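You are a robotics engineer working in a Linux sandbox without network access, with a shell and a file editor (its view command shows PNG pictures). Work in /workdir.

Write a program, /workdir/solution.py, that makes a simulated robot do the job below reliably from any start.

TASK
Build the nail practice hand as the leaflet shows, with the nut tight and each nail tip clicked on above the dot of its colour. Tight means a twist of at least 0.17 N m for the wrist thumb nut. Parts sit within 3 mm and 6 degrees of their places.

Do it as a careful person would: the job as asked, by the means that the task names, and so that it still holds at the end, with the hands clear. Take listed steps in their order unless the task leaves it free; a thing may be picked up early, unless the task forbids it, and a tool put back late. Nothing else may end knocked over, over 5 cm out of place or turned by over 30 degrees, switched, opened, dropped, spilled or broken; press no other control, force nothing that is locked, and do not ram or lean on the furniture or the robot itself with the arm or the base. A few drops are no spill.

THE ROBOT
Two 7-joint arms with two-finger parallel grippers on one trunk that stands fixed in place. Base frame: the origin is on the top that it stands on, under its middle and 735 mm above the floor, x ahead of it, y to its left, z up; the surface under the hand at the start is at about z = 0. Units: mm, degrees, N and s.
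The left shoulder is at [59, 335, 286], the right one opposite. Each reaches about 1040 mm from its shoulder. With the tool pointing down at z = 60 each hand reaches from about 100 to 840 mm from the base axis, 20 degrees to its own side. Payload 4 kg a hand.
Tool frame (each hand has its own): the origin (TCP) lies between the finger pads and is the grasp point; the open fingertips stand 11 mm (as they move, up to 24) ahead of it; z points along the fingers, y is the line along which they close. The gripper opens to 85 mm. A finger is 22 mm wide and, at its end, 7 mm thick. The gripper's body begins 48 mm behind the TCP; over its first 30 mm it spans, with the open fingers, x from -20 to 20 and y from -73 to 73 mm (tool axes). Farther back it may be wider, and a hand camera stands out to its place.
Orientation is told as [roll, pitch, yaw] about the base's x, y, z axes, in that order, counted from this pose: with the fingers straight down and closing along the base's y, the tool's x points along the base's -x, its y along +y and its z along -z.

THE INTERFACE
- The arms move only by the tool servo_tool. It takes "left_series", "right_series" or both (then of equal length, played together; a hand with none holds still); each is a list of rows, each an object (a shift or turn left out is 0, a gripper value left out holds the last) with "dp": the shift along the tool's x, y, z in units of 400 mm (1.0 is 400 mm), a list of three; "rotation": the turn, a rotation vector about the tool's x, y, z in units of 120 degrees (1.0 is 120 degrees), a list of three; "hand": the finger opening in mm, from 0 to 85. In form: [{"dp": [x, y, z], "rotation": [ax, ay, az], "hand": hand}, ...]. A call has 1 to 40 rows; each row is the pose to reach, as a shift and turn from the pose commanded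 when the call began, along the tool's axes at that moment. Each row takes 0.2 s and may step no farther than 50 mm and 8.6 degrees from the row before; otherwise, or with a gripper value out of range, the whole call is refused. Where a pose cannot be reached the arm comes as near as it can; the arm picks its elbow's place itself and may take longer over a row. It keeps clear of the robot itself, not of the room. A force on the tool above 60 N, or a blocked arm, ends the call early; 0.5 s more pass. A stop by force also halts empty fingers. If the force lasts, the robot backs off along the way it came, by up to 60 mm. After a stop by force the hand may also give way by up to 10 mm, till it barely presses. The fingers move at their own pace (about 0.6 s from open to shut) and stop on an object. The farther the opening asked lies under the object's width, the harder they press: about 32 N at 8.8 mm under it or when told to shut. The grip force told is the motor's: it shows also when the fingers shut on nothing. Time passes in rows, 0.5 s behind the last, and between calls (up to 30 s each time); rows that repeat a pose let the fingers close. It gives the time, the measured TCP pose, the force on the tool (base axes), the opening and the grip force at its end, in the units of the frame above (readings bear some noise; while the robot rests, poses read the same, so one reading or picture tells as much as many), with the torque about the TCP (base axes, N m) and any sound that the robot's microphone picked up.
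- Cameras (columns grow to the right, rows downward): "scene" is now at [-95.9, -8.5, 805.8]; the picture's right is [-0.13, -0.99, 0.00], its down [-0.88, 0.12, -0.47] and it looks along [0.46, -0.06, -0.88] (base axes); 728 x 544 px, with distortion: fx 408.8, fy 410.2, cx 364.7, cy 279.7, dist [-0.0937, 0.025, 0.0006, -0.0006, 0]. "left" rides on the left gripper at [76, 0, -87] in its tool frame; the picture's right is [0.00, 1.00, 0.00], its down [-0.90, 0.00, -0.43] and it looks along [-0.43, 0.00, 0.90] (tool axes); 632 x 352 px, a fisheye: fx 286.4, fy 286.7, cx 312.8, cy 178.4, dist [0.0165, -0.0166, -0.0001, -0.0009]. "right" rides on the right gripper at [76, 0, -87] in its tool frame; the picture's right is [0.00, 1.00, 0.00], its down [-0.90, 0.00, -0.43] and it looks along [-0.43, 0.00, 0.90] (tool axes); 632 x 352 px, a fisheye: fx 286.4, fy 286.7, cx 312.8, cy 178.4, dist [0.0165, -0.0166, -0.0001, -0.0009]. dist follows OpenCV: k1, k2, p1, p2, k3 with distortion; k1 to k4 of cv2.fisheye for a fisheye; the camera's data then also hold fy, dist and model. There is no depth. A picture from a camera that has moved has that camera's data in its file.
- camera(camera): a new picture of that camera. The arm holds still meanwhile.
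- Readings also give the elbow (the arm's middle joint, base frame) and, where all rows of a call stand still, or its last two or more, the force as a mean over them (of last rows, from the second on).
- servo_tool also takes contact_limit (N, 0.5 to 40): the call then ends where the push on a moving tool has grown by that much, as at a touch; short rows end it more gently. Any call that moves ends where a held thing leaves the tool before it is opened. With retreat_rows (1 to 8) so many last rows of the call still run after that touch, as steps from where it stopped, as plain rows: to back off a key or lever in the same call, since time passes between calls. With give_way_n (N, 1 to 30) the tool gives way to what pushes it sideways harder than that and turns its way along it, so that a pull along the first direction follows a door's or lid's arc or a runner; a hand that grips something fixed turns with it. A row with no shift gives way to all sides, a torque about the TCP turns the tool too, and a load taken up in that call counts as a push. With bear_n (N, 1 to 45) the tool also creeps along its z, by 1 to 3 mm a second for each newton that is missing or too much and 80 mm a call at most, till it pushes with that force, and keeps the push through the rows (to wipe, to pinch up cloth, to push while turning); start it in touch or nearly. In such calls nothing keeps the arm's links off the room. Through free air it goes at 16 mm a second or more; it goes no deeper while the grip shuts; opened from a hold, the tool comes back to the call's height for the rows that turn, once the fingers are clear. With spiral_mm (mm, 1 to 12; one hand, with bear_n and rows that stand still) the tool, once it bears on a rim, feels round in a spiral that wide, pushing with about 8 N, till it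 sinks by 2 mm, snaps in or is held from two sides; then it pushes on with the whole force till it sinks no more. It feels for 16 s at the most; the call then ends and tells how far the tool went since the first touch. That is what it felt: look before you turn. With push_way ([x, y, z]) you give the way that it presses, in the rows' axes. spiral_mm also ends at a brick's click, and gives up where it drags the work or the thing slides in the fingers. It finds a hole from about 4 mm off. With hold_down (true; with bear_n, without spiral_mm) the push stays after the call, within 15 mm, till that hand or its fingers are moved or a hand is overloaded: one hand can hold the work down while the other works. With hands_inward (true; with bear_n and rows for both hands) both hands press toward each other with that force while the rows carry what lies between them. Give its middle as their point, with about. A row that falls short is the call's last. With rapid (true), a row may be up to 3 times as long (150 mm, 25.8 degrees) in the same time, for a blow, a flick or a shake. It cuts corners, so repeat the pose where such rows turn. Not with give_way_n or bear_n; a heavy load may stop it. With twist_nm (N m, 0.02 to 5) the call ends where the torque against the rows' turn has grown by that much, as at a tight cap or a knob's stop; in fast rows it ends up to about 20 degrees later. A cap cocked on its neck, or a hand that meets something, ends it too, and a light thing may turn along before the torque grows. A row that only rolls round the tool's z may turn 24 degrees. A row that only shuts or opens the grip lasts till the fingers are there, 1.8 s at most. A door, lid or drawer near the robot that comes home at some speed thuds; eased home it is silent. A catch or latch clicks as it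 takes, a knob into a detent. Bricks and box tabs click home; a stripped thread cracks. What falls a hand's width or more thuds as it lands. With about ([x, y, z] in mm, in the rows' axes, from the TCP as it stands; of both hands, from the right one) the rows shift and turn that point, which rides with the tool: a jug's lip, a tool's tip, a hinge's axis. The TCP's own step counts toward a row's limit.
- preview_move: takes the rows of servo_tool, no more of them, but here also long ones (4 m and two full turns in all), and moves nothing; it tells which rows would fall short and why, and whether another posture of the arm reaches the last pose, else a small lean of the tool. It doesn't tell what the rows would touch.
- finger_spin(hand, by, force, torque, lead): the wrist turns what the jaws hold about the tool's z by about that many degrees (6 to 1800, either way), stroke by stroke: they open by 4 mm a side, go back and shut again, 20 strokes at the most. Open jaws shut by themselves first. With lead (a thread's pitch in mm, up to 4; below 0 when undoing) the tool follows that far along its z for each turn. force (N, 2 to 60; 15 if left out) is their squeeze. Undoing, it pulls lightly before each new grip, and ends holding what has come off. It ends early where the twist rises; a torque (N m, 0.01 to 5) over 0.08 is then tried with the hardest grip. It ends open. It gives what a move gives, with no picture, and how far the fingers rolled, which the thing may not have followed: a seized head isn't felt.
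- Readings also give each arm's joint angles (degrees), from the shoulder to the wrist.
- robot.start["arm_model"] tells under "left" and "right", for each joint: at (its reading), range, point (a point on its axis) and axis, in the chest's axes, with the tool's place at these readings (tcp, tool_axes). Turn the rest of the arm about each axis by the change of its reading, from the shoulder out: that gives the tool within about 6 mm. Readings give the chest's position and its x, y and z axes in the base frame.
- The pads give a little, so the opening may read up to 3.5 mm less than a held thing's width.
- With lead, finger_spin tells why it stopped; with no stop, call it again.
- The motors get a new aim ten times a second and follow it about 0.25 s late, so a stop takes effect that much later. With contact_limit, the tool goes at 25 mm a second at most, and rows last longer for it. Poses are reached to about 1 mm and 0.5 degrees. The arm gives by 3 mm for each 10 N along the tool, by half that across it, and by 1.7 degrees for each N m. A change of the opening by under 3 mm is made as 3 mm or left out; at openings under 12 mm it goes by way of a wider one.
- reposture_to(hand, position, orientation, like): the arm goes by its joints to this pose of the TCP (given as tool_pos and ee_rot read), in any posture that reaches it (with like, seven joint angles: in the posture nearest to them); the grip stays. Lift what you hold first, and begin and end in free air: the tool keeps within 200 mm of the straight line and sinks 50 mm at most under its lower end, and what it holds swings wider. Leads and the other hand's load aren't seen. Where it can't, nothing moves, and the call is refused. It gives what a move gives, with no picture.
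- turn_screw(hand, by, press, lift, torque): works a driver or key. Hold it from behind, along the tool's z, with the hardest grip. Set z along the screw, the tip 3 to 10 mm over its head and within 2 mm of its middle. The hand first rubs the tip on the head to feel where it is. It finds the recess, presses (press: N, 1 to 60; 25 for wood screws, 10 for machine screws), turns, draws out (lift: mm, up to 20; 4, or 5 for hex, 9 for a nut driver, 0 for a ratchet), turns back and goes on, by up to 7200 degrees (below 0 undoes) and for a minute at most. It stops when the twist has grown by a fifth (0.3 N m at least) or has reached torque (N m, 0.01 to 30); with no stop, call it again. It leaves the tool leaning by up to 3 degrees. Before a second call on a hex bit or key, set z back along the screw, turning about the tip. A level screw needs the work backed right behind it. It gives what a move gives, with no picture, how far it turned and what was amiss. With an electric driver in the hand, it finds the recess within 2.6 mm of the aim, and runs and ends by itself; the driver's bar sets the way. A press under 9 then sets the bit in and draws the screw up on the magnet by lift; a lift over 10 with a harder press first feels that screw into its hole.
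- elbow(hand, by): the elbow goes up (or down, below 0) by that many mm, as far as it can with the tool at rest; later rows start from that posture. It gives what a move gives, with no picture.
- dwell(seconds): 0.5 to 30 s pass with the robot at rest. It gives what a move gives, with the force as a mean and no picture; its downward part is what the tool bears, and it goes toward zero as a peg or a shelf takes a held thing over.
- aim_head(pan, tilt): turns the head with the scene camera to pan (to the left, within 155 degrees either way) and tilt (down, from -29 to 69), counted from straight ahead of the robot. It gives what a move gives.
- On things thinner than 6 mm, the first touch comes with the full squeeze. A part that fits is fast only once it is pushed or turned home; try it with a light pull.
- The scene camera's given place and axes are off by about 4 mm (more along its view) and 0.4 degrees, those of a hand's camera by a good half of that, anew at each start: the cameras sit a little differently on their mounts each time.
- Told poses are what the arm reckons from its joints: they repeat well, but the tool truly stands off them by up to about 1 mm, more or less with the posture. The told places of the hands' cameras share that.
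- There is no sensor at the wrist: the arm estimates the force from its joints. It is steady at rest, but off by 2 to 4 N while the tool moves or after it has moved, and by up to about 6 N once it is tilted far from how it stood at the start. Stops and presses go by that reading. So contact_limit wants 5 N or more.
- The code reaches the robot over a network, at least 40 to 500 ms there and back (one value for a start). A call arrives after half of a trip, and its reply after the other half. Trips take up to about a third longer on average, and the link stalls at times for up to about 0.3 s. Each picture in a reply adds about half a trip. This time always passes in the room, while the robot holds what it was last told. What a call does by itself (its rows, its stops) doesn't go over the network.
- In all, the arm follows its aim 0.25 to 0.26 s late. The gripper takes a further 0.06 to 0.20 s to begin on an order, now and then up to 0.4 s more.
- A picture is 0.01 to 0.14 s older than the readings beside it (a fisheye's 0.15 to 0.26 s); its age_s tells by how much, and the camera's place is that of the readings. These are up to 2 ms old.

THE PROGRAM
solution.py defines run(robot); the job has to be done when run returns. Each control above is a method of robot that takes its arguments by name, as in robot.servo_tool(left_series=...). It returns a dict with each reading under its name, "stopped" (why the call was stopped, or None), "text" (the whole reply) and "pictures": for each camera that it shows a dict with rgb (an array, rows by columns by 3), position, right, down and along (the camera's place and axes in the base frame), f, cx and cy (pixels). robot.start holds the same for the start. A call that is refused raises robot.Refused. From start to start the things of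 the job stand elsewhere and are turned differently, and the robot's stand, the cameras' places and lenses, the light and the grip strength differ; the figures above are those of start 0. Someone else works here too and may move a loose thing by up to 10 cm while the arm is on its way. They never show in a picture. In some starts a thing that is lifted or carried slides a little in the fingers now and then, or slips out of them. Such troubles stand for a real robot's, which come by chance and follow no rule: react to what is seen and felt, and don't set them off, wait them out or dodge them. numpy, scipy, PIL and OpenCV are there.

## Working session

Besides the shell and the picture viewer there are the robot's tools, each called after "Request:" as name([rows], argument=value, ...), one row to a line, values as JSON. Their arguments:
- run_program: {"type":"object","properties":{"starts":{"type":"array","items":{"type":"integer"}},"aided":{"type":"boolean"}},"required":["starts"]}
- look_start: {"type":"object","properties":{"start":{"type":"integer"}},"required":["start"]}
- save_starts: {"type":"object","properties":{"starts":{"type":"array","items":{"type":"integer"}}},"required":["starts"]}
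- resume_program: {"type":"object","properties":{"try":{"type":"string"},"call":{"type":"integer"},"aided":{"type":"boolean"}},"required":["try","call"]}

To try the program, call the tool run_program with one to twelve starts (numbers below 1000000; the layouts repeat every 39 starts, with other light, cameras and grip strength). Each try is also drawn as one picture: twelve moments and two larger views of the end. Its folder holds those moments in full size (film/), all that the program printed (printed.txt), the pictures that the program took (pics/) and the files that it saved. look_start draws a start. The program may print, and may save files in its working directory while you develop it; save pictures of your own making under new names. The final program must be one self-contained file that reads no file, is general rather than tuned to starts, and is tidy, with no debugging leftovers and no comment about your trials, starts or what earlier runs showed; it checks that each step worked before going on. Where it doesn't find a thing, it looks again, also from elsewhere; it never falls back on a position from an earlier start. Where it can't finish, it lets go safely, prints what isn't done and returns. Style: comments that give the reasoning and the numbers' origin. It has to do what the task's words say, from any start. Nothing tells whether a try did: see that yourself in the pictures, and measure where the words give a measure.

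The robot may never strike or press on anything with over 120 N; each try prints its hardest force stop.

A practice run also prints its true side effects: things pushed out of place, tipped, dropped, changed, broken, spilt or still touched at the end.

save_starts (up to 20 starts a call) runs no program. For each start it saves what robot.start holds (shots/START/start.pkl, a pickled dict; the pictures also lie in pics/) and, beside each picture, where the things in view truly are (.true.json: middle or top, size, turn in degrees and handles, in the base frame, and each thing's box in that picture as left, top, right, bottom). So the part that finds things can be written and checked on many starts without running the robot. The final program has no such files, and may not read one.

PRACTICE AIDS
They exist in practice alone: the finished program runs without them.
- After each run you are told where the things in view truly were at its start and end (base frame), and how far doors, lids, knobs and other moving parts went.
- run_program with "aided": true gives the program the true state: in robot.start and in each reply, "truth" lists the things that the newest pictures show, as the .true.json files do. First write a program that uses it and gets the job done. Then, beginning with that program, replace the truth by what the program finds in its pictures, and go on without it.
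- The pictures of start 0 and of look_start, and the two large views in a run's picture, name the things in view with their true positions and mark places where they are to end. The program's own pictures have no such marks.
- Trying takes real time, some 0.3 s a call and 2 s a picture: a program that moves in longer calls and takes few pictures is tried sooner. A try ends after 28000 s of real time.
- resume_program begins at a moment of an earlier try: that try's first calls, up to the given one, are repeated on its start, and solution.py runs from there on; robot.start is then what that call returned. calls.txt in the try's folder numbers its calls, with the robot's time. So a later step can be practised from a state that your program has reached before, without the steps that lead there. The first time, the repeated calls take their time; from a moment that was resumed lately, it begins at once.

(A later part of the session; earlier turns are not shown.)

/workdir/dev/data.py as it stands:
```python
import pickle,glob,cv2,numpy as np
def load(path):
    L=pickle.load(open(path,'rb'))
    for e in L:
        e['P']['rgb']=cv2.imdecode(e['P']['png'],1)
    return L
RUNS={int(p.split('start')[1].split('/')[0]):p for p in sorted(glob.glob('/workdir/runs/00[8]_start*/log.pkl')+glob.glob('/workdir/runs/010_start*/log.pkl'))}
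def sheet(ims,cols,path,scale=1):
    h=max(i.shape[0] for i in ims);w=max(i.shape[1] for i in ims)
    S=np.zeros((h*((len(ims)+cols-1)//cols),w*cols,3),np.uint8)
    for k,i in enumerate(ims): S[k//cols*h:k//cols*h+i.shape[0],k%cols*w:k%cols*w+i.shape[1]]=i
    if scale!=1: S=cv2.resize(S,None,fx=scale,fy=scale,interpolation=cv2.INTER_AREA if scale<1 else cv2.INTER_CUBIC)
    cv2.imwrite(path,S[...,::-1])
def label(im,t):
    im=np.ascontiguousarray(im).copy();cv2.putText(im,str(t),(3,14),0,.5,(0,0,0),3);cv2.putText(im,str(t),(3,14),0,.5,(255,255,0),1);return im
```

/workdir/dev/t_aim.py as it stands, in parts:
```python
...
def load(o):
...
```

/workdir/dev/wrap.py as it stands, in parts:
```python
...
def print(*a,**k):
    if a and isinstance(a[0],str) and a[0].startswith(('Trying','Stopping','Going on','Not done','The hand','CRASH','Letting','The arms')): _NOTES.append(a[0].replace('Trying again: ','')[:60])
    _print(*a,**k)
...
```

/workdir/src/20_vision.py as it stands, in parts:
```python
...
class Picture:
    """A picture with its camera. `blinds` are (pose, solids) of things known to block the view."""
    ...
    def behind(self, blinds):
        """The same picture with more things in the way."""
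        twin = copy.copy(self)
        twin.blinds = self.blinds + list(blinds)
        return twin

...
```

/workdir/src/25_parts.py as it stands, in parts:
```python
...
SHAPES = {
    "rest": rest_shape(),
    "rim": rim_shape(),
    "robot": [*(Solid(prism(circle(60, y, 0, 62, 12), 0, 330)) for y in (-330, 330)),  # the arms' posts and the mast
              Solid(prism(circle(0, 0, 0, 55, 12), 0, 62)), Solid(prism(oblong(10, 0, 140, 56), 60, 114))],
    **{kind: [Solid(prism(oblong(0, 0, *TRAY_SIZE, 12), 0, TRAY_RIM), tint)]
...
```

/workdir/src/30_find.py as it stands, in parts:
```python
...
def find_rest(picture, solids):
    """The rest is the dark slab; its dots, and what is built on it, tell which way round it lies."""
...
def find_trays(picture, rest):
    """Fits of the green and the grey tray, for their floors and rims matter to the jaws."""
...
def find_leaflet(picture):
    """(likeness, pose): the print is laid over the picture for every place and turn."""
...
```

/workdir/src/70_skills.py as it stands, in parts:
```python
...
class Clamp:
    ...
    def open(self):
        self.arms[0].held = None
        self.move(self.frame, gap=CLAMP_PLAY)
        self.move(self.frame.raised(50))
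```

Request:
run_program(starts=[26,27,28,29,30,31,32,33,34,35,36,37], aided=false)

```text
start 26: the program ran to its end; ended at 1246 s after 477 calls; force stops 0; side effects: none; picture: runs/060_start26/film.png
truly, at the start (base frame, mm): practice hand rest middle [350.0, 194.0, 31.0], turned 98.0 degrees; palm piece middle [426.0, 462.0, 16.0], turned -89.0 degrees; practice thumb middle [400.0, -135.0, 12.0], turned -90.0 degrees; practice finger middle [408.0, 12.0, 12.0], turned -90.0 degrees; practice long finger middle [416.0, -86.0, 12.0], turned -90.0 degrees; practice finger middle [467.0, -162.0, 12.0], turned 170.0 degrees; practice little finger middle [401.0, -37.0, 12.0], turned -90.0 degrees; hand back piece middle [424.0, 592.0, 10.0], turned -89.0 degrees; red nail tip middle [249.0, 36.0, 4.0], turned -62.0 degrees; white nail tip middle [300.0, -138.0, 8.0], turned -77.0 degrees; pink nail tip middle [289.0, -23.0, 8.0], turned -69.0 degrees; purple nail tip middle [319.0, -184.0, 8.0], turned -137.0 degrees; teal nail tip middle [237.0, -199.0, 4.0], turned -10.0 degrees; wrist thumb nut middle [218.0, 368.0, 7.0], turned 94.0 degrees; finger parts tray middle [382.0, -86.0, 5.0], turned -90.0 degrees; practice hand leaflet middle [666.0, 232.0, 133.0], turned -92.0 degrees
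truly, at the end (base frame, mm): practice hand rest middle [350.0, 194.0, 31.0], turned 98.0 degrees; palm piece middle [305.0, 176.0, 26.0], turned 100.0 degrees; practice thumb middle [310.0, 238.0, 34.0], turned 154.0 degrees; practice finger middle [389.0, 167.0, 34.0], turned 89.0 degrees; practice long finger middle [393.0, 199.0, 34.0], turned 104.0 degrees; practice finger middle [376.0, 227.0, 34.0], turned 119.0 degrees; practice little finger middle [377.0, 135.0, 34.0], turned 72.0 degrees; hand back piece middle [305.0, 176.0, 44.0], turned 100.0 degrees; red nail tip middle [249.0, 36.0, 4.0], turned -62.0 degrees; white nail tip middle [300.0, -138.0, 8.0], turned -77.0 degrees; pink nail tip middle [289.0, -23.0, 8.0], turned -69.0 degrees; purple nail tip middle [319.0, -184.0, 8.0], turned -137.0 degrees; teal nail tip middle [237.0, -199.0, 4.0], turned -10.0 degrees; wrist thumb nut middle [218.0, 368.0, 7.0], turned 94.0 degrees; palm parts tray middle [393.0, 525.0, 5.0], turned -89.0 degrees
Trying again: the right arm finds no way to [220. 368.  67.].
Trying again: the right arm finds no way to [219. 368.  67.].
Trying again: the right arm finds no way to [219. 368.  67.].
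Trying again: the right arm finds no way to [219. 368.  67.].
Trying again: the right arm finds no way to [219. 368.  67.].
Trying again: the right arm finds no way to [219. 368.  67.].
Trying again: the right arm finds no way to [219. 368.  67.].
Stopping: the nut could not be put on.
Not done: nut, red tip, white tip, pink tip, purple tip, teal tip.

start 27: the program ran to its end; ended at 1255 s after 628 calls; force stops 0; side effects: none; picture: runs/060_start27/film.png
truly, at the start (base frame, mm): practice hand rest middle [336.0, 215.0, 31.0], turned -97.0 degrees; palm piece middle [430.0, 425.0, 16.0], turned -87.0 degrees; practice thumb middle [407.0, -130.0, 12.0], turned -90.0 degrees; practice finger middle [417.0, 17.0, 12.0], turned -90.0 degrees; practice long finger middle [423.0, -81.0, 12.0], turned -90.0 degrees; practice finger middle [459.0, -175.0, 12.0], turned -94.0 degrees; practice little finger middle [398.0, -39.0, 12.0], turned 106.0 degrees; hand back piece middle [423.0, 555.0, 10.0], turned -87.0 degrees; red nail tip middle [320.0, -31.0, 8.0], turned -90.0 degrees; white nail tip middle [316.0, -251.0, 4.0], turned 100.0 degrees; pink nail tip middle [289.0, -98.0, 8.0], turned 179.0 degrees; purple nail tip middle [219.0, -205.0, 4.0], turned -143.0 degrees; teal nail tip middle [305.0, -136.0, 8.0], turned 179.0 degrees; wrist thumb nut middle [108.0, 429.0, 7.0], turned 52.0 degrees; practice hand leaflet middle [657.0, 281.0, 133.0], turned -88.0 degrees; finger parts tray middle [390.0, -81.0, 5.0], turned -90.0 degrees
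truly, at the end (base frame, mm): practice hand rest middle [336.0, 214.0, 31.0], turned -97.0 degrees; palm piece middle [384.0, 220.0, 26.0], turned -98.0 degrees; practice thumb middle [362.0, 162.0, 34.0], turned -41.0 degrees; practice finger middle [302.0, 190.0, 34.0], turned -75.0 degrees; practice long finger middle [292.0, 222.0, 34.0], turned -91.0 degrees; practice finger middle [306.0, 253.0, 34.0], turned -106.0 degrees; practice little finger middle [326.0, 279.0, 34.0], turned -122.0 degrees; hand back piece middle [383.0, 220.0, 44.0], turned -97.0 degrees; red nail tip middle [344.0, 141.0, 41.0], turned -41.0 degrees; white nail tip middle [266.0, 181.0, 41.0], turned -76.0 degrees; pink nail tip middle [249.0, 223.0, 41.0], turned -91.0 degrees; purple nail tip middle [271.0, 263.0, 41.0], turned -106.0 degrees; teal nail tip middle [301.0, 294.0, 41.0], turned -123.0 degrees; wrist thumb nut middle [417.0, 221.0, 57.0], turned -49.0 degrees; palm parts tray middle [395.0, 490.0, 5.0], turned -87.0 degrees
truly, parts that move: card reader enter key slides from 0 (shut) to 2 (open) mm: -0 at the start, -0 to -0 on the way, -0 at the end; card reader cancel key slides from 0 (shut) to 2 (open) mm: -0 at the start, -0 to -0 on the way, -0 at the end
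Planning anew: the palm is not where it was.
Trying again: the finger has slipped out of the jaws.
The hand is built, its nut tight and all tips clicked on.

start 28: the program ran to its end; ended at 1133 s after 540 calls; force stops 0; side effects: none; picture: runs/060_start28/film.png
truly, at the start (base frame, mm): practice hand rest middle [357.0, 201.0, 31.0], turned 99.0 degrees; palm piece middle [386.0, 438.0, 16.0], turned -94.0 degrees; practice thumb middle [390.0, -127.0, 12.0], turned -89.0 degrees; practice finger middle [417.0, 37.0, 12.0], turned 72.0 degrees; practice long finger middle [405.0, -78.0, 12.0], turned -89.0 degrees; practice finger middle [400.0, -176.0, 12.0], turned -89.0 degrees; practice little finger middle [390.0, -29.0, 12.0], turned -89.0 degrees; hand back piece middle [396.0, 567.0, 10.0], turned -94.0 degrees; red nail tip middle [301.0, -31.0, 8.0], turned -89.0 degrees; white nail tip middle [256.0, -241.0, 4.0], turned -12.0 degrees; pink nail tip middle [304.0, -249.0, 4.0], turned -64.0 degrees; purple nail tip middle [270.0, -188.0, 8.0], turned 150.0 degrees; teal nail tip middle [309.0, -114.0, 8.0], turned 30.0 degrees; wrist thumb nut middle [290.0, 615.0, 11.0], turned -64.0 degrees; finger parts tray middle [372.0, -79.0, 5.0], turned -89.0 degrees; practice hand leaflet middle [652.0, 249.0, 133.0], turned -88.0 degrees
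truly, at the end (base frame, mm): practice hand rest middle [357.0, 201.0, 31.0], turned 99.0 degrees; palm piece middle [313.0, 183.0, 26.0], turned 99.0 degrees; practice thumb middle [319.0, 245.0, 34.0], turned 155.0 degrees; practice finger middle [384.0, 234.0, 34.0], turned 120.0 degrees; practice long finger middle [402.0, 207.0, 34.0], turned 105.0 degrees; practice finger middle [397.0, 174.0, 34.0], turned 89.0 degrees; practice little finger middle [384.0, 143.0, 34.0], turned 73.0 degrees; hand back piece middle [313.0, 183.0, 44.0], turned 99.0 degrees; red nail tip middle [330.0, 270.0, 41.0], turned 154.0 degrees; white nail tip middle [415.0, 252.0, 41.0], turned 120.0 degrees; pink nail tip middle [444.0, 218.0, 41.0], turned 105.0 degrees; purple nail tip middle [433.0, 173.0, 41.0], turned 90.0 degrees; teal nail tip middle [412.0, 134.0, 41.0], turned 72.0 degrees; wrist thumb nut middle [280.0, 174.0, 57.0], turned 23.0 degrees; palm parts tray middle [360.0, 507.0, 5.0], turned -94.0 degrees
The hand is built, its nut tight and all tips clicked on.

start 29: the program ran to its end; ended at 1133 s after 570 calls; force stops 0; side effects: none; picture: runs/060_start29/film.png
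truly, at the start (base frame, mm): practice hand rest middle [345.0, 200.0, 31.0], turned -90.0 degrees; palm piece middle [422.0, 455.0, 16.0], turned -92.0 degrees; practice thumb middle [442.0, -132.0, 12.0], turned 88.0 degrees; practice finger middle [431.0, 77.0, 8.0], turned -91.0 degrees; practice long finger middle [418.0, -85.0, 12.0], turned -90.0 degrees; practice finger middle [367.0, -158.0, 12.0], turned 159.0 degrees; practice little finger middle [404.0, -36.0, 12.0], turned -90.0 degrees; hand back piece middle [426.0, 585.0, 10.0], turned -92.0 degrees; red nail tip middle [239.0, 34.0, 4.0], turned 160.0 degrees; white nail tip middle [274.0, -255.0, 4.0], turned -167.0 degrees; pink nail tip middle [303.0, 20.0, 8.0], turned 27.0 degrees; purple nail tip middle [248.0, -198.0, 4.0], turned -45.0 degrees; teal nail tip middle [295.0, -140.0, 8.0], turned 1.0 degrees; wrist thumb nut middle [248.0, 410.0, 7.0], turned -24.0 degrees; practice hand leaflet middle [668.0, 154.0, 133.0], turned -89.0 degrees; finger parts tray middle [385.0, -85.0, 5.0], turned -90.0 degrees
truly, at the end (base frame, mm): practice hand rest middle [344.0, 199.0, 31.0], turned -90.0 degrees; palm piece middle [392.0, 210.0, 26.0], turned -90.0 degrees; practice thumb middle [377.0, 149.0, 34.0], turned -34.0 degrees; practice finger middle [311.0, 233.0, 34.0], turned -100.0 degrees; practice long finger middle [301.0, 201.0, 34.0], turned -85.0 degrees; practice finger middle [314.0, 172.0, 34.0], turned -71.0 degrees; practice little finger middle [327.0, 262.0, 34.0], turned -117.0 degrees; hand back piece middle [391.0, 211.0, 44.0], turned -90.0 degrees; red nail tip middle [362.0, 127.0, 41.0], turned -34.0 degrees; white nail tip middle [279.0, 160.0, 41.0],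 turned -71.0 degrees; pink nail tip middle [258.0, 197.0, 41.0], turned -84.0 degrees; purple nail tip middle [275.0, 240.0, 41.0], turned -99.0 degrees; teal nail tip middle [301.0, 275.0, 41.0], turned -117.0 degrees; wrist thumb nut middle [425.0, 215.0, 57.0], turned -121.0 degrees; palm parts tray middle [392.0, 522.0, 5.0], turned -92.0 degrees
Trying again: the jaws don't get down beside the red tip.
The hand is built, its nut tight and all tips clicked on.

start 30: the program ran to its end; ended at 219 s after 44 calls; force stops 0; side effects: none; picture: runs/060_start30/film.png
truly, at the start (base frame, mm): practice hand rest middle [342.0, 203.0, 31.0], turned -92.0 degrees; palm piece middle [379.0, 428.0, 16.0], turned -77.0 degrees; practice thumb middle [402.0, -134.0, 12.0], turned -90.0 degrees; practice finger middle [514.0, 187.0, 8.0], turned -3.0 degrees; practice long finger middle [418.0, -85.0, 12.0], turned -90.0 degrees; practice finger middle [437.0, -196.0, 12.0], turned -96.0 degrees; practice little finger middle [404.0, -36.0, 12.0], turned -90.0 degrees; hand back piece middle [350.0, 555.0, 10.0], turned -77.0 degrees; red nail tip middle [315.0, -36.0, 8.0], turned -90.0 degrees; white nail tip middle [239.0, -215.0, 4.0], turned -74.0 degrees; pink nail tip middle [317.0, -132.0, 8.0], turned -71.0 degrees; purple nail tip middle [304.0, -259.0, 4.0], turned -62.0 degrees; teal nail tip middle [323.0, -181.0, 8.0], turned -13.0 degrees; wrist thumb nut middle [272.0, 413.0, 11.0], turned -70.0 degrees; finger parts tray middle [385.0, -85.0, 5.0], turned -90.0 degrees; practice hand leaflet middle [657.0, 274.0, 133.0], turned -94.0 degrees
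truly, at the end (base frame, mm): practice hand rest middle [342.0, 203.0, 31.0], turned -92.0 degrees; palm piece middle [379.0, 428.0, 16.0], turned -77.0 degrees; practice thumb middle [402.0, -134.0, 12.0], turned -90.0 degrees; practice finger middle [514.0, 187.0, 8.0], turned -3.0 degrees; practice long finger middle [418.0, -85.0, 12.0], turned -90.0 degrees; practice finger middle [437.0, -196.0, 12.0], turned -96.0 degrees; practice little finger middle [404.0, -36.0, 12.0], turned -90.0 degrees; hand back piece middle [350.0, 555.0, 10.0], turned -77.0 degrees; red nail tip middle [315.0, -36.0, 8.0], turned -90.0 degrees; white nail tip middle [239.0, -215.0, 4.0], turned -74.0 degrees; pink nail tip middle [317.0, -132.0, 8.0], turned -71.0 degrees; purple nail tip middle [304.0, -259.0, 4.0], turned -62.0 degrees; teal nail tip middle [323.0, -181.0, 8.0], turned -13.0 degrees; wrist thumb nut middle [272.0, 413.0, 11.0], turned -70.0 degrees; palm parts tray middle [333.0, 486.0, 5.0], turned -77.0 degrees
Looking again: the leaflet, the rest or a tray is not to be seen.
Looking again: the leaflet, the rest or a tray is not to be seen.
Looking again: the leaflet, the rest or a tray is not to be seen.
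Stopping: the leaflet, the rest or a tray is not to be seen.
Not done: palm, thumb, finger, long finger, finger, little finger, back, nut, red tip, pink tip, purple tip, teal tip, white tip.

start 31: the program ran to its end; ended at 1513 s after 494 calls; force stops 0; side effects: none; picture: runs/060_start31/film.png
truly, at the start (base frame, mm): practice hand rest middle [308.0, 223.0, 31.0], turned -92.0 degrees; palm piece middle [434.0, 469.0, 16.0], turned -84.0 degrees; practice thumb middle [417.0, -142.0, 12.0], turned -88.0 degrees; practice finger middle [513.0, 126.0, 8.0], turned 19.0 degrees; practice long finger middle [409.0, -92.0, 12.0], turned -78.0 degrees; practice finger middle [428.0, -191.0, 12.0], turned -88.0 degrees; practice little finger middle [416.0, -44.0, 12.0], turned -88.0 degrees; hand back piece middle [371.0, 598.0, 10.0], turned -101.0 degrees; red nail tip middle [304.0, -4.0, 8.0], turned -33.0 degrees; white nail tip middle [315.0, -212.0, 8.0], turned -88.0 degrees; pink nail tip middle [234.0, -180.0, 4.0], turned 2.0 degrees; purple nail tip middle [237.0, -229.0, 4.0], turned 15.0 degrees; teal nail tip middle [307.0, -145.0, 8.0], turned 89.0 degrees; wrist thumb nut middle [189.0, 457.0, 7.0], turned -110.0 degrees; practice hand leaflet middle [663.0, 208.0, 133.0], turned -89.0 degrees; finger parts tray middle [398.0, -94.0, 5.0], turned -88.0 degrees
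truly, at the end (base frame, mm): practice hand rest middle [308.0, 223.0, 31.0], turned -92.0 degrees; palm piece middle [356.0, 232.0, 26.0], turned -91.0 degrees; practice thumb middle [417.0, -142.0, 12.0], turned -88.0 degrees; practice finger middle [513.0, 126.0, 8.0], turned 19.0 degrees; practice long finger middle [344.0, -90.0, 12.0], turned -80.0 degrees; practice finger middle [428.0, -191.0, 12.0], turned -88.0 degrees; practice little finger middle [288.0, 257.0, 32.0], turned -66.0 degrees; hand back piece middle [371.0, 598.0, 10.0], turned -101.0 degrees; red nail tip middle [304.0, -4.0, 8.0], turned -33.0 degrees; white nail tip middle [315.0, -212.0, 8.0], turned -88.0 degrees; pink nail tip middle [234.0, -180.0, 4.0], turned 2.0 degrees; purple nail tip middle [237.0, -229.0, 4.0], turned 15.0 degrees; teal nail tip middle [307.0, -145.0, 8.0], turned 89.0 degrees; wrist thumb nut middle [189.0, 457.0, 7.0], turned -110.0 degrees; palm parts tray middle [395.0, 532.0, 5.0], turned -84.0 degrees
truly, parts that move: card reader cancel key slides from 0 (shut) to 2 (open) mm: -0 at the start, -0 to -0 on the way, -0 at the end
Trying again: the little finger has slipped out of the jaws.
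Trying again: the little finger has slipped out of the jaws.
Trying again: the little finger has slipped out of the jaws.
Trying again: the jaws closed to 18.5 mm on the little finger.
Trying again: the jaws closed to 18.5 mm on the little finger.
Trying again: the jaws closed to 18.9 mm on the little finger.
Trying again: the jaws closed to 18.9 mm on the little finger.
Stopping: the little finger could not be put on.
Not done: little finger, finger, thumb, finger, long finger, back, nut, red tip, white tip, pink tip, purple tip, teal tip.

start 32: the program ran to its end; ended at 1970 s after 840 calls; force stops 0; side effects: none; picture: runs/060_start32/film.png
truly, at the start (base frame, mm): practice hand rest middle [343.0, 217.0, 31.0], turned -87.0 degrees; palm piece middle [429.0, 440.0, 16.0], turned -95.0 degrees; practice thumb middle [402.0, -134.0, 12.0], turned -90.0 degrees; practice finger middle [424.0, 15.0, 12.0], turned -106.0 degrees; practice long finger middle [418.0, -85.0, 12.0], turned -90.0 degrees; practice finger middle [411.0, -183.0, 12.0], turned -90.0 degrees; practice little finger middle [404.0, -36.0, 12.0], turned -90.0 degrees; hand back piece middle [440.0, 569.0, 10.0], turned -95.0 degrees; red nail tip middle [159.0, 39.0, 4.0], turned 157.0 degrees; white nail tip middle [277.0, -243.0, 4.0], turned 101.0 degrees; pink nail tip middle [322.0, -24.0, 8.0], turned -151.0 degrees; purple nail tip middle [288.0, -172.0, 8.0], turned -134.0 degrees; teal nail tip middle [315.0, -134.0, 8.0], turned -90.0 degrees; wrist thumb nut middle [238.0, 553.0, 7.0], turned 157.0 degrees; finger parts tray middle [385.0, -85.0, 5.0], turned -90.0 degrees; practice hand leaflet middle [652.0, 179.0, 133.0], turned -89.0 degrees
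truly, at the end (base frame, mm): practice hand rest middle [342.0, 216.0, 31.0], turned -87.0 degrees; palm piece middle [389.0, 230.0, 26.0], turned -87.0 degrees; practice thumb middle [378.0, 169.0, 34.0], turned -29.0 degrees; practice finger middle [312.0, 188.0, 34.0], turned -66.0 degrees; practice long finger middle [298.0, 217.0, 34.0], turned -81.0 degrees; practice finger middle [307.0, 249.0, 34.0], turned -96.0 degrees; practice little finger middle [322.0, 279.0, 34.0], turned -113.0 degrees; hand back piece middle [388.0, 231.0, 44.0], turned -87.0 degrees; red nail tip middle [364.0, 145.0, 41.0], turned -29.0 degrees; white nail tip middle [279.0, 173.0, 41.0], turned -67.0 degrees; pink nail tip middle [255.0, 210.0, 41.0], turned -81.0 degrees; purple nail tip middle [270.0, 253.0, 41.0], turned -97.0 degrees; teal nail tip middle [295.0, 290.0, 41.0], turned -113.0 degrees; wrist thumb nut middle [421.0, 237.0, 57.0], turned 58.0 degrees; palm parts tray middle [403.0, 509.0, 5.0], turned -95.0 degrees
truly, parts that move: card reader enter key slides from 0 (shut) to 2 (open) mm: -0 at the start, -0 to -0 on the way, -0 at the end
Trying again: the palm has slipped out of the jaws.
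Trying again: the little finger has slipped out of the jaws.
Trying again: the little finger has slipped out of the jaws.
Trying again: the little finger has slipped out of the jaws.
The hand is built, its nut tight and all tips clicked on.

start 33: the program ran to its end; ended at 1942 s after 829 calls; force stops 0; side effects: none; picture: runs/060_start33/film.png
truly, at the start (base frame, mm): practice hand rest middle [245.0, 200.0, 31.0], turned -90.0 degrees; palm piece middle [326.0, 435.0, 16.0], turned -85.0 degrees; practice thumb middle [302.0, -134.0, 12.0], turned -90.0 degrees; practice finger middle [256.0, 70.0, 8.0], turned -84.0 degrees; practice long finger middle [318.0, -85.0, 12.0], turned -90.0 degrees; practice finger middle [311.0, -183.0, 12.0], turned -90.0 degrees; practice little finger middle [304.0, -36.0, 12.0], turned -90.0 degrees; hand back piece middle [315.0, 565.0, 10.0], turned -85.0 degrees; red nail tip middle [206.0, -56.0, 8.0], turned 99.0 degrees; white nail tip middle [218.0, -259.0, 4.0], turned 29.0 degrees; pink nail tip middle [214.0, -8.0, 8.0], turned 111.0 degrees; purple nail tip middle [147.0, -182.0, 4.0], turned -75.0 degrees; teal nail tip middle [208.0, -151.0, 8.0], turned 107.0 degrees; wrist thumb nut middle [210.0, 544.0, 11.0], turned -153.0 degrees; practice hand leaflet middle [546.0, 244.0, 133.0], turned -93.0 degrees; card reader cancel key middle [787.0, 246.0, 210.0], slid to -0.0 (shut 0.0, open 2.0)
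truly, at the end (base frame, mm): practice hand rest middle [245.0, 200.0, 31.0], turned -90.0 degrees; palm piece middle [292.0, 212.0, 26.0], turned -90.0 degrees; practice thumb middle [278.0, 151.0, 34.0], turned -33.0 degrees; practice finger middle [211.0, 235.0, 34.0], turned -99.0 degrees; practice long finger middle [201.0, 203.0, 34.0], turned -84.0 degrees; practice finger middle [214.0, 172.0, 34.0], turned -68.0 degrees; practice little finger middle [227.0, 263.0, 34.0], turned -115.0 degrees; hand back piece middle [292.0, 212.0, 44.0], turned -90.0 degrees; red nail tip middle [263.0, 128.0, 41.0], turned -34.0 degrees; white nail tip middle [181.0, 158.0, 41.0], turned -69.0 degrees; pink nail tip middle [158.0, 198.0, 41.0], turned -84.0 degrees; purple nail tip middle [176.0, 240.0, 41.0], turned -98.0 degrees; teal nail tip middle [201.0, 276.0, 41.0], turned -116.0 degrees; wrist thumb nut middle [325.0, 216.0, 57.0], turned 0.0 degrees; till plug middle [800.0, 590.0, 197.0], turned 180.0 degrees; desk bell middle [810.0, -480.0, 216.0], turned 180.0 degrees
truly, parts that move: card reader cancel key slides from 0 (shut) to 2 (open) mm: -0 at the start, -0 to -0 on the way, -0 at the end; card reader enter key slides from 0 (shut) to 2 (open) mm: -0 at the start, -0 to -0 on the way, -0 at the end
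Trying again: the nut is not seen on its seat.
The hand is built, its nut tight and all tips clicked on.

start 34: the program ran to its end; ended at 1335 s after 694 calls; force stops 0; side effects: none; picture: runs/060_start34/film.png
truly, at the start (base frame, mm): practice hand rest middle [295.0, 229.0, 31.0], turned -88.0 degrees; palm piece middle [369.0, 449.0, 16.0], turned -98.0 degrees; practice thumb middle [454.0, -149.0, 12.0], turned -77.0 degrees; practice finger middle [478.0, 105.0, 8.0], turned -67.0 degrees; practice long finger middle [397.0, -87.0, 12.0], turned 91.0 degrees; practice finger middle [404.0, -194.0, 12.0], turned -94.0 degrees; practice little finger middle [408.0, -47.0, 12.0], turned -94.0 degrees; hand back piece middle [387.0, 578.0, 10.0], turned -98.0 degrees; red nail tip middle [289.0, -9.0, 8.0], turned 176.0 degrees; white nail tip middle [259.0, -230.0, 4.0], turned 57.0 degrees; pink nail tip middle [203.0, 34.0, 4.0], turned 178.0 degrees; purple nail tip middle [302.0, -53.0, 8.0], turned -56.0 degrees; teal nail tip middle [280.0, -162.0, 8.0], turned 13.0 degrees; wrist thumb nut middle [259.0, 573.0, 11.0], turned 17.0 degrees; finger parts tray middle [385.0, -94.0, 5.0], turned -94.0 degrees; practice hand leaflet middle [652.0, 246.0, 133.0], turned -92.0 degrees
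truly, at the end (base frame, mm): practice hand rest middle [295.0, 227.0, 31.0], turned -89.0 degrees; palm piece middle [342.0, 240.0, 26.0], turned -89.0 degrees; practice thumb middle [329.0, 180.0, 34.0], turned -32.0 degrees; practice finger middle [265.0, 199.0, 34.0], turned -67.0 degrees; practice long finger middle [251.0, 229.0, 34.0], turned -83.0 degrees; practice finger middle [261.0, 261.0, 34.0], turned -98.0 degrees; practice little finger middle [275.0, 289.0, 34.0], turned -113.0 degrees; hand back piece middle [341.0, 240.0, 44.0], turned -89.0 degrees; red nail tip middle [314.0, 156.0, 41.0], turned -32.0 degrees; white nail tip middle [232.0, 184.0, 41.0], turned -67.0 degrees; pink nail tip middle [208.0, 223.0, 41.0], turned -83.0 degrees; purple nail tip middle [225.0, 266.0, 41.0], turned -97.0 degrees; teal nail tip middle [248.0, 301.0, 41.0], turned -115.0 degrees; wrist thumb nut middle [375.0, 245.0, 57.0], turned -77.0 degrees; palm parts tray middle [347.0, 520.0, 5.0], turned -98.0 degrees
Trying again: the palm has slipped out of the jaws.
Planning anew: the white tip lies otherwise than planned for.
Trying again: the teal tip has slipped out of the jaws.
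The hand is built, its nut tight and all tips clicked on.

start 35: the program ran to its end; ended at 1386 s after 657 calls; force stops 0; side effects: none; picture: runs/060_start35/film.png
truly, at the start (base frame, mm): practice hand rest middle [211.0, 135.0, 31.0], turned -98.0 degrees; palm piece middle [328.0, 389.0, 16.0], turned -87.0 degrees; practice thumb middle [302.0, -184.0, 12.0], turned -90.0 degrees; practice finger middle [311.0, -37.0, 12.0], turned -90.0 degrees; practice long finger middle [318.0, -135.0, 12.0], turned -90.0 degrees; practice finger middle [311.0, -233.0, 12.0], turned -90.0 degrees; practice little finger middle [304.0, -86.0, 12.0], turned -90.0 degrees; hand back piece middle [268.0, 531.0, 10.0], turned 67.0 degrees; red nail tip middle [215.0, -86.0, 8.0], turned -90.0 degrees; white nail tip middle [146.0, -275.0, 4.0], turned -142.0 degrees; pink nail tip middle [189.0, -26.0, 8.0], turned -27.0 degrees; purple nail tip middle [188.0, -253.0, 8.0], turned 28.0 degrees; teal nail tip middle [179.0, -91.0, 8.0], turned 0.0 degrees; wrist thumb nut middle [136.0, 363.0, 7.0], turned -60.0 degrees; practice hand leaflet middle [554.0, 61.0, 133.0], turned -94.0 degrees; guest water cup middle [800.0, -400.0, 228.0], turned 180.0 degrees
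truly, at the end (base frame, mm): practice hand rest middle [210.0, 135.0, 31.0], turned -99.0 degrees; palm piece middle [259.0, 139.0, 26.0], turned -98.0 degrees; practice thumb middle [235.0, 82.0, 34.0], turned -44.0 degrees; practice finger middle [176.0, 112.0, 34.0], turned -77.0 degrees; practice long finger middle [167.0, 143.0, 34.0], turned -94.0 degrees; practice finger middle [182.0, 174.0, 34.0], turned -109.0 degrees; practice little finger middle [203.0, 199.0, 34.0], turned -125.0 degrees; hand back piece middle [259.0, 139.0, 44.0], turned -98.0 degrees; red nail tip middle [216.0, 62.0, 41.0], turned -42.0 degrees; white nail tip middle [140.0, 104.0, 41.0], turned -77.0 degrees; pink nail tip middle [124.0, 146.0, 41.0], turned -92.0 degrees; purple nail tip middle [147.0, 185.0, 41.0], turned -109.0 degrees; teal nail tip middle [179.0, 216.0, 41.0], turned -126.0 degrees; wrist thumb nut middle [292.0, 139.0, 57.0], turned -169.0 degrees; till plug middle [800.0, 540.0, 197.0], turned 180.0 degrees; desk bell middle [810.0, -530.0, 216.0], turned 180.0 degrees
truly, parts that move: card reader cancel key slides from 0 (shut) to 2 (open) mm: -0 at the start, -0 to -0 on the way, -0 at the end; card reader enter key slides from 0 (shut) to 2 (open) mm: -0 at the start, -0 to -0 on the way, -0 at the end
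Planning anew: the purple tip lies otherwise than planned for.
The hand is built, its nut tight and all tips clicked on.

start 36: the program ran to its end; ended at 1271 s after 641 calls; force stops 0; side effects: none; picture: runs/060_start36/film.png
truly, at the start (base frame, mm): practice hand rest middle [547.0, 69.0, 31.0], turned -166.0 degrees; palm piece middle [768.0, -90.0, 16.0], turned -178.0 degrees; practice thumb middle [216.0, -52.0, 12.0], turned -180.0 degrees; practice finger middle [470.0, -140.0, 8.0], turned -31.0 degrees; practice long finger middle [265.0, -68.0, 12.0], turned -180.0 degrees; practice finger middle [148.0, -19.0, 12.0], turned -5.0 degrees; practice little finger middle [321.0, -29.0, 12.0], turned 2.0 degrees; hand back piece middle [914.0, -52.0, 10.0], turned -49.0 degrees; red nail tip middle [339.0, 158.0, 4.0], turned 134.0 degrees; white nail tip middle [335.0, 69.0, 8.0], turned -109.0 degrees; pink nail tip middle [378.0, 62.0, 8.0], turned -110.0 degrees; purple nail tip middle [192.0, 54.0, 8.0], turned -72.0 degrees; teal nail tip middle [167.0, 226.0, 4.0], turned 170.0 degrees; wrist thumb nut middle [756.0, 112.0, 7.0], turned -37.0 degrees; practice hand leaflet middle [486.0, -314.0, 133.0], turned -178.0 degrees; finger parts tray middle [265.0, -35.0, 5.0], turned -180.0 degrees
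truly, at the end (base frame, mm): practice hand rest middle [547.0, 69.0, 31.0], turned -166.0 degrees; palm piece middle [570.0, 26.0, 26.0], turned -166.0 degrees; practice thumb middle [508.0, 26.0, 34.0], turned -111.0 degrees; practice finger middle [514.0, 93.0, 34.0], turned -145.0 degrees; practice long finger middle [539.0, 112.0, 34.0], turned -160.0 degrees; practice finger middle [573.0, 110.0, 34.0], turned -175.0 degrees; practice little finger middle [605.0, 102.0, 34.0], turned 168.0 degrees; hand back piece middle [570.0, 26.0, 44.0], turned -166.0 degrees; red nail tip middle [483.0, 36.0, 41.0], turned -110.0 degrees; white nail tip middle [493.0, 122.0, 41.0], turned -145.0 degrees; pink nail tip middle [525.0, 153.0, 41.0], turned -160.0 degrees; purple nail tip middle [569.0, 147.0, 41.0], turned -175.0 degrees; teal nail tip middle [611.0, 130.0, 41.0], turned 167.0 degrees; wrist thumb nut middle [582.0, -5.0, 57.0], turned 162.0 degrees; day cream jar middle [370.0, -590.0, 217.0], turned -180.0 degrees; payment card middle [490.0, -550.0, 185.0], turned 90.0 degrees
truly, parts that move: card reader enter key slides from 0 (shut) to 2 (open) mm: -0 at the start, -0 to -0 on the way, -0 at the end; card reader five key slides from 0 (shut) to 2 (open) mm: -0 at the start, -0 to -0 on the way, -0 at the end; card reader cancel key slides from 0 (shut) to 2 (open) mm: -0 at the start, -0 to -0 on the way, -0 at the end
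The hand is built, its nut tight and all tips clicked on.

start 37: the program ran to its end; ended at 1156 s after 586 calls; force stops 0; side effects: none; picture: runs/060_start37/film.png
truly, at the start (base frame, mm): practice hand rest middle [341.0, 221.0, 31.0], turned -90.0 degrees; palm piece middle [442.0, 459.0, 16.0], turned -91.0 degrees; practice thumb middle [424.0, -155.0, 12.0], turned -88.0 degrees; practice finger middle [428.0, -7.0, 12.0], turned -88.0 degrees; practice long finger middle [435.0, -116.0, 12.0], turned 94.0 degrees; practice finger middle [435.0, -203.0, 12.0], turned -88.0 degrees; practice little finger middle [381.0, -50.0, 12.0], turned -97.0 degrees; hand back piece middle [395.0, 591.0, 10.0], turned -80.0 degrees; red nail tip middle [322.0, -202.0, 8.0], turned 17.0 degrees; white nail tip middle [241.0, -199.0, 4.0], turned -170.0 degrees; pink nail tip middle [225.0, 26.0, 4.0], turned 118.0 degrees; purple nail tip middle [317.0, -151.0, 8.0], turned 124.0 degrees; teal nail tip middle [299.0, -87.0, 8.0], turned 15.0 degrees; wrist thumb nut middle [240.0, 505.0, 7.0], turned 10.0 degrees; finger parts tray middle [405.0, -106.0, 5.0], turned -88.0 degrees; practice hand leaflet middle [651.0, 130.0, 133.0], turned -88.0 degrees
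truly, at the end (base frame, mm): practice hand rest middle [341.0, 221.0, 31.0], turned -90.0 degrees; palm piece middle [388.0, 233.0, 26.0], turned -90.0 degrees; practice thumb middle [374.0, 173.0, 34.0], turned -34.0 degrees; practice finger middle [310.0, 193.0, 34.0], turned -67.0 degrees; practice long finger middle [297.0, 223.0, 34.0], turned -83.0 degrees; practice finger middle [307.0, 255.0, 34.0], turned -99.0 degrees; practice little finger middle [323.0, 284.0, 34.0], turned -116.0 degrees; hand back piece middle [387.0, 233.0, 44.0], turned -90.0 degrees; red nail tip middle [358.0, 150.0, 41.0], turned -33.0 degrees; white nail tip middle [277.0, 179.0, 41.0], turned -68.0 degrees; pink nail tip middle [254.0, 218.0, 41.0], turned -84.0 degrees; purple nail tip middle [271.0, 261.0, 41.0], turned -99.0 degrees; teal nail tip middle [297.0, 297.0, 41.0], turned -118.0 degrees; wrist thumb nut middle [421.0, 238.0, 57.0], turned -86.0 degrees; palm parts tray middle [411.0, 526.0, 5.0], turned -91.0 degrees
Trying again: the jaws closed to 0.0 mm on the white tip.
The hand is built, its nut tight and all tips clicked on.
```

```bash
cd /workdir; cmp solution.py final_v1.py && echo same; ls runs/060_start30 runs/060_start30/pics | head -50; cat runs/060_start30/calls.txt | head -24; for s in 26 31; do ls runs/060_start$s/pics | wc -l; done; cat runs/060_start30/pics/$(ls runs/060_start30/pics | grep json | head -1) | head -c 700
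```

```text
same
runs/060_start30:
calls.txt
film
film.png
pics
printed.txt
solution.py

runs/060_start30/pics:
000_left.json
000_left.png
000_right.json
000_right.png
000_scene.json
000_scene.png
011_scene.json
011_scene.png
014_scene.json
014_scene.png
017_scene.json
017_scene.png
020_scene.json
020_scene.png
023_scene.json
023_scene.png
024_scene.json
024_scene.png
027_scene.json
027_scene.png
030_scene.json
030_scene.png
033_scene.json
033_scene.png
036_scene.json
036_scene.png
037_scene.json
037_scene.png
040_scene.json
040_scene.png
043_scene.json
043_scene.png
046_scene.json
046_scene.png
049_scene.json
049_scene.png
050_scene.json
050_scene.png
053_scene.json
053_scene.png
055_scene.json
1 1.5 s servo_tool
2 3.2 s servo_tool
3 7.2 s servo_tool
4 8.4 s servo_tool
5 9.5 s servo_tool
6 13.5 s servo_tool
7 15.1 s servo_tool
8 16.2 s servo_tool
9 16.4 s camera
10 31.9 s aim_head
11 32.1 s camera
12 41.7 s aim_head
13 41.9 s camera
14 51.0 s aim_head
15 51.2 s camera
16 60.7 s aim_head
17 61.1 s camera
18 69.3 s camera
19 86.1 s aim_head
20 86.3 s camera
21 95.8 s aim_head
22 96.1 s camera
23 105.4 s aim_head
24 105.7 s camera
228
240
{"position": [405.7, 251.9, 388.1], "right": [0.0018, 1.0, -0.0008], "down": [0.9019, -0.0013, 0.4319], "along": [0.4319, -0.0015, -0.9019], "f": 286.4, "cx": 312.8, "cy": 178.4, "fy": 286.7, "dist": [0.0165, -0.0166, -0.0001, -0.0009], "model": "fisheye", "age_s": 0.187}
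```

View /workdir/runs/060_start30/film.png

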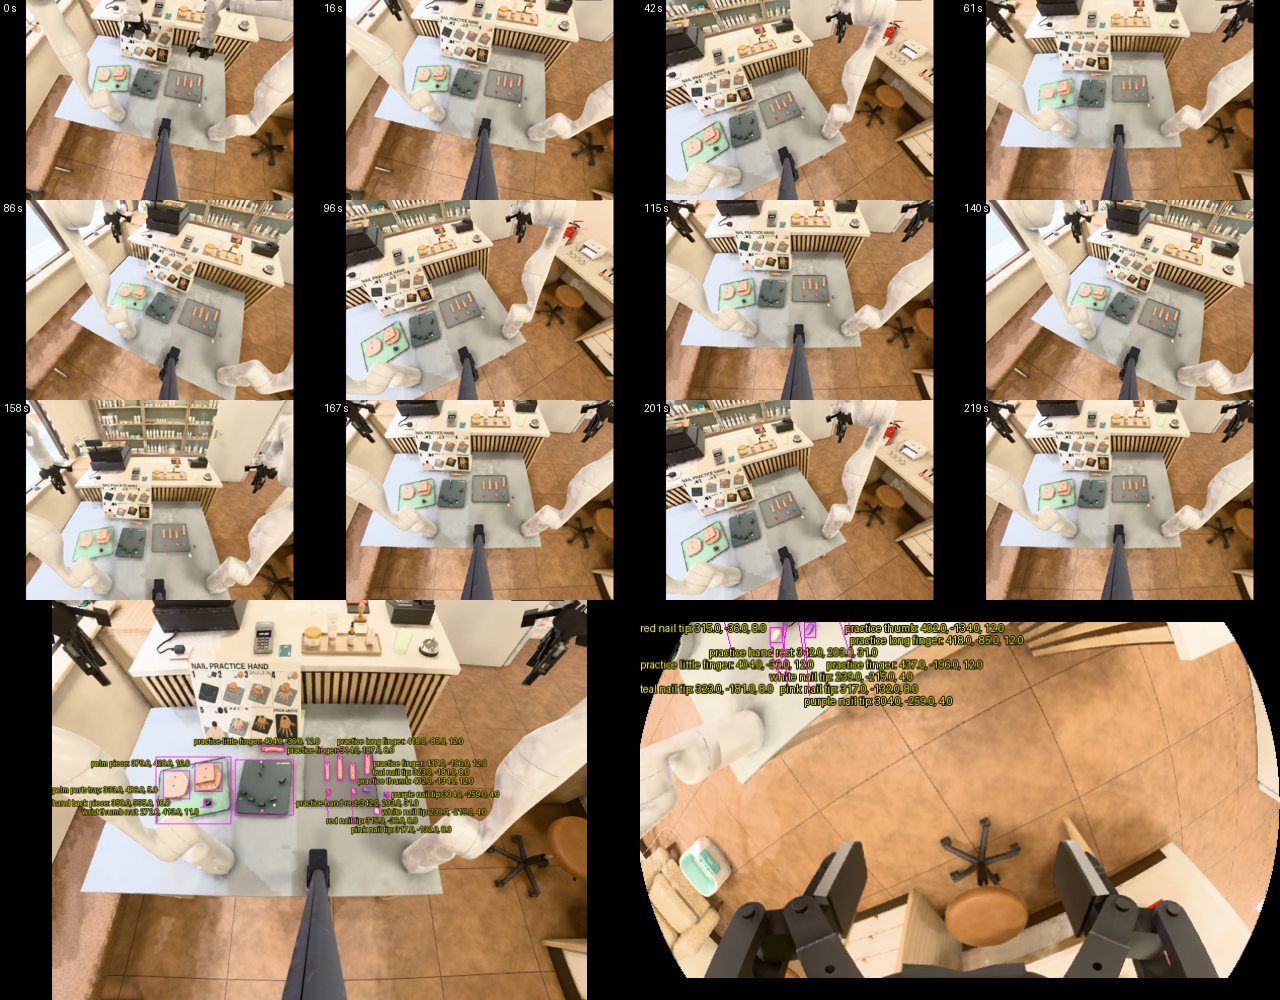

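```bash
cd /workdir/dev; export OMP_NUM_THREADS=1 OPENBLAS_NUM_THREADS=1; cat >> lib.py <<'E'
import json
def filepic(run,name,mount=np.zeros(6),blinds=()):
    d=json.load(open(f'/workdir/runs/{run}/pics/{name}.json')); d['rgb']=cv2.imread(f'/workdir/runs/{run}/pics/{name}.png')[...,::-1]
    return Picture(d,mount,blinds)
def sh(p): return f"{p.p.round(1)} yaw {p.yaw:.1f} tilt {p.tilt:.1f}"
E
cat > _b.py <<'E'
from lib import *
for n in ('011','014','017','023'):
    p=filepic('060_start30',n+'_scene')
    l=find_leaflet(p); p=p.behind([(l[1],SHAPES['leaflet'])] if l[0]>0.8 else [])
    r=find_rest(p,SHAPES['rest']); t=find_trays(p,r.pose)
    print(n,round(l[0],2),sh(l[1]),'| rest',sh(r.pose),round(r.match,2),*[f"| {k} {sh(v.pose)} {v.match:.2f}" for k,v in t.items()])
E
python3 _b.py
```

```text
011 0.92 [650. 280.   0.] yaw -92.0 tilt 0.0 | rest [ 3.377e+02  2.098e+02 -1.000e-01] yaw -92.1 tilt 0.0 0.98 | green tray [0. 0. 0.] yaw 0.0 tilt 0.0 0.00 | grey tray [ 3.794e+02 -7.600e+01 -1.000e-01] yaw 90.2 tilt 0.0 0.95
014 0.92 [650. 280.   0.] yaw -92.0 tilt 0.0 | rest [ 3.367e+02  2.085e+02 -1.000e-01] yaw -92.2 tilt 0.0 0.98 | green tray [0. 0. 0.] yaw 0.0 tilt 0.0 0.00 | grey tray [ 3.79e+02 -7.71e+01 -1.00e-01] yaw 90.2 tilt 0.0 0.98
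017 0.92 [660. 280.   0.] yaw -92.0 tilt 0.0 | rest [342.6 211.2  -0. ] yaw -92.1 tilt 0.0 0.99 | green tray [0. 0. 0.] yaw 0.0 tilt 0.0 0.00 | grey tray [385.2 -76.   -0. ] yaw 90.1 tilt 0.0 0.98
023 0.91 [650. 280.   0.] yaw -92.0 tilt 0.0 | rest [ 3.392e+02  2.104e+02 -1.000e-01] yaw -92.2 tilt 0.0 0.99 | green tray [0. 0. 0.] yaw 0.0 tilt 0.0 0.00 | grey tray [ 3.813e+02 -7.550e+01 -1.000e-01] yaw 90.1 tilt 0.0 0.97
```

```bash
cd /workdir; cat runs/060_start31/calls.txt | awk '{print $1,$2,$4}' | grep -n "aim_head\|elbow" | head; ls runs/060_start31/pics | grep "scene.png" | tr '\n' ' '; echo; ls runs/060_start26/pics | grep "scene.png" | tr '\n' ' '
```

```text
46:46 83.4 elbow
209:209 476.8 aim_head
000_scene.png 011_scene.png 156_scene.png 245_scene.png 247_scene.png 284_scene.png 328_scene.png 371_scene.png 491_scene.png 
000_scene.png 011_scene.png 391_scene.png 419_scene.png 448_scene.png 478_scene.png 494_scene.png 510_scene.png 
```

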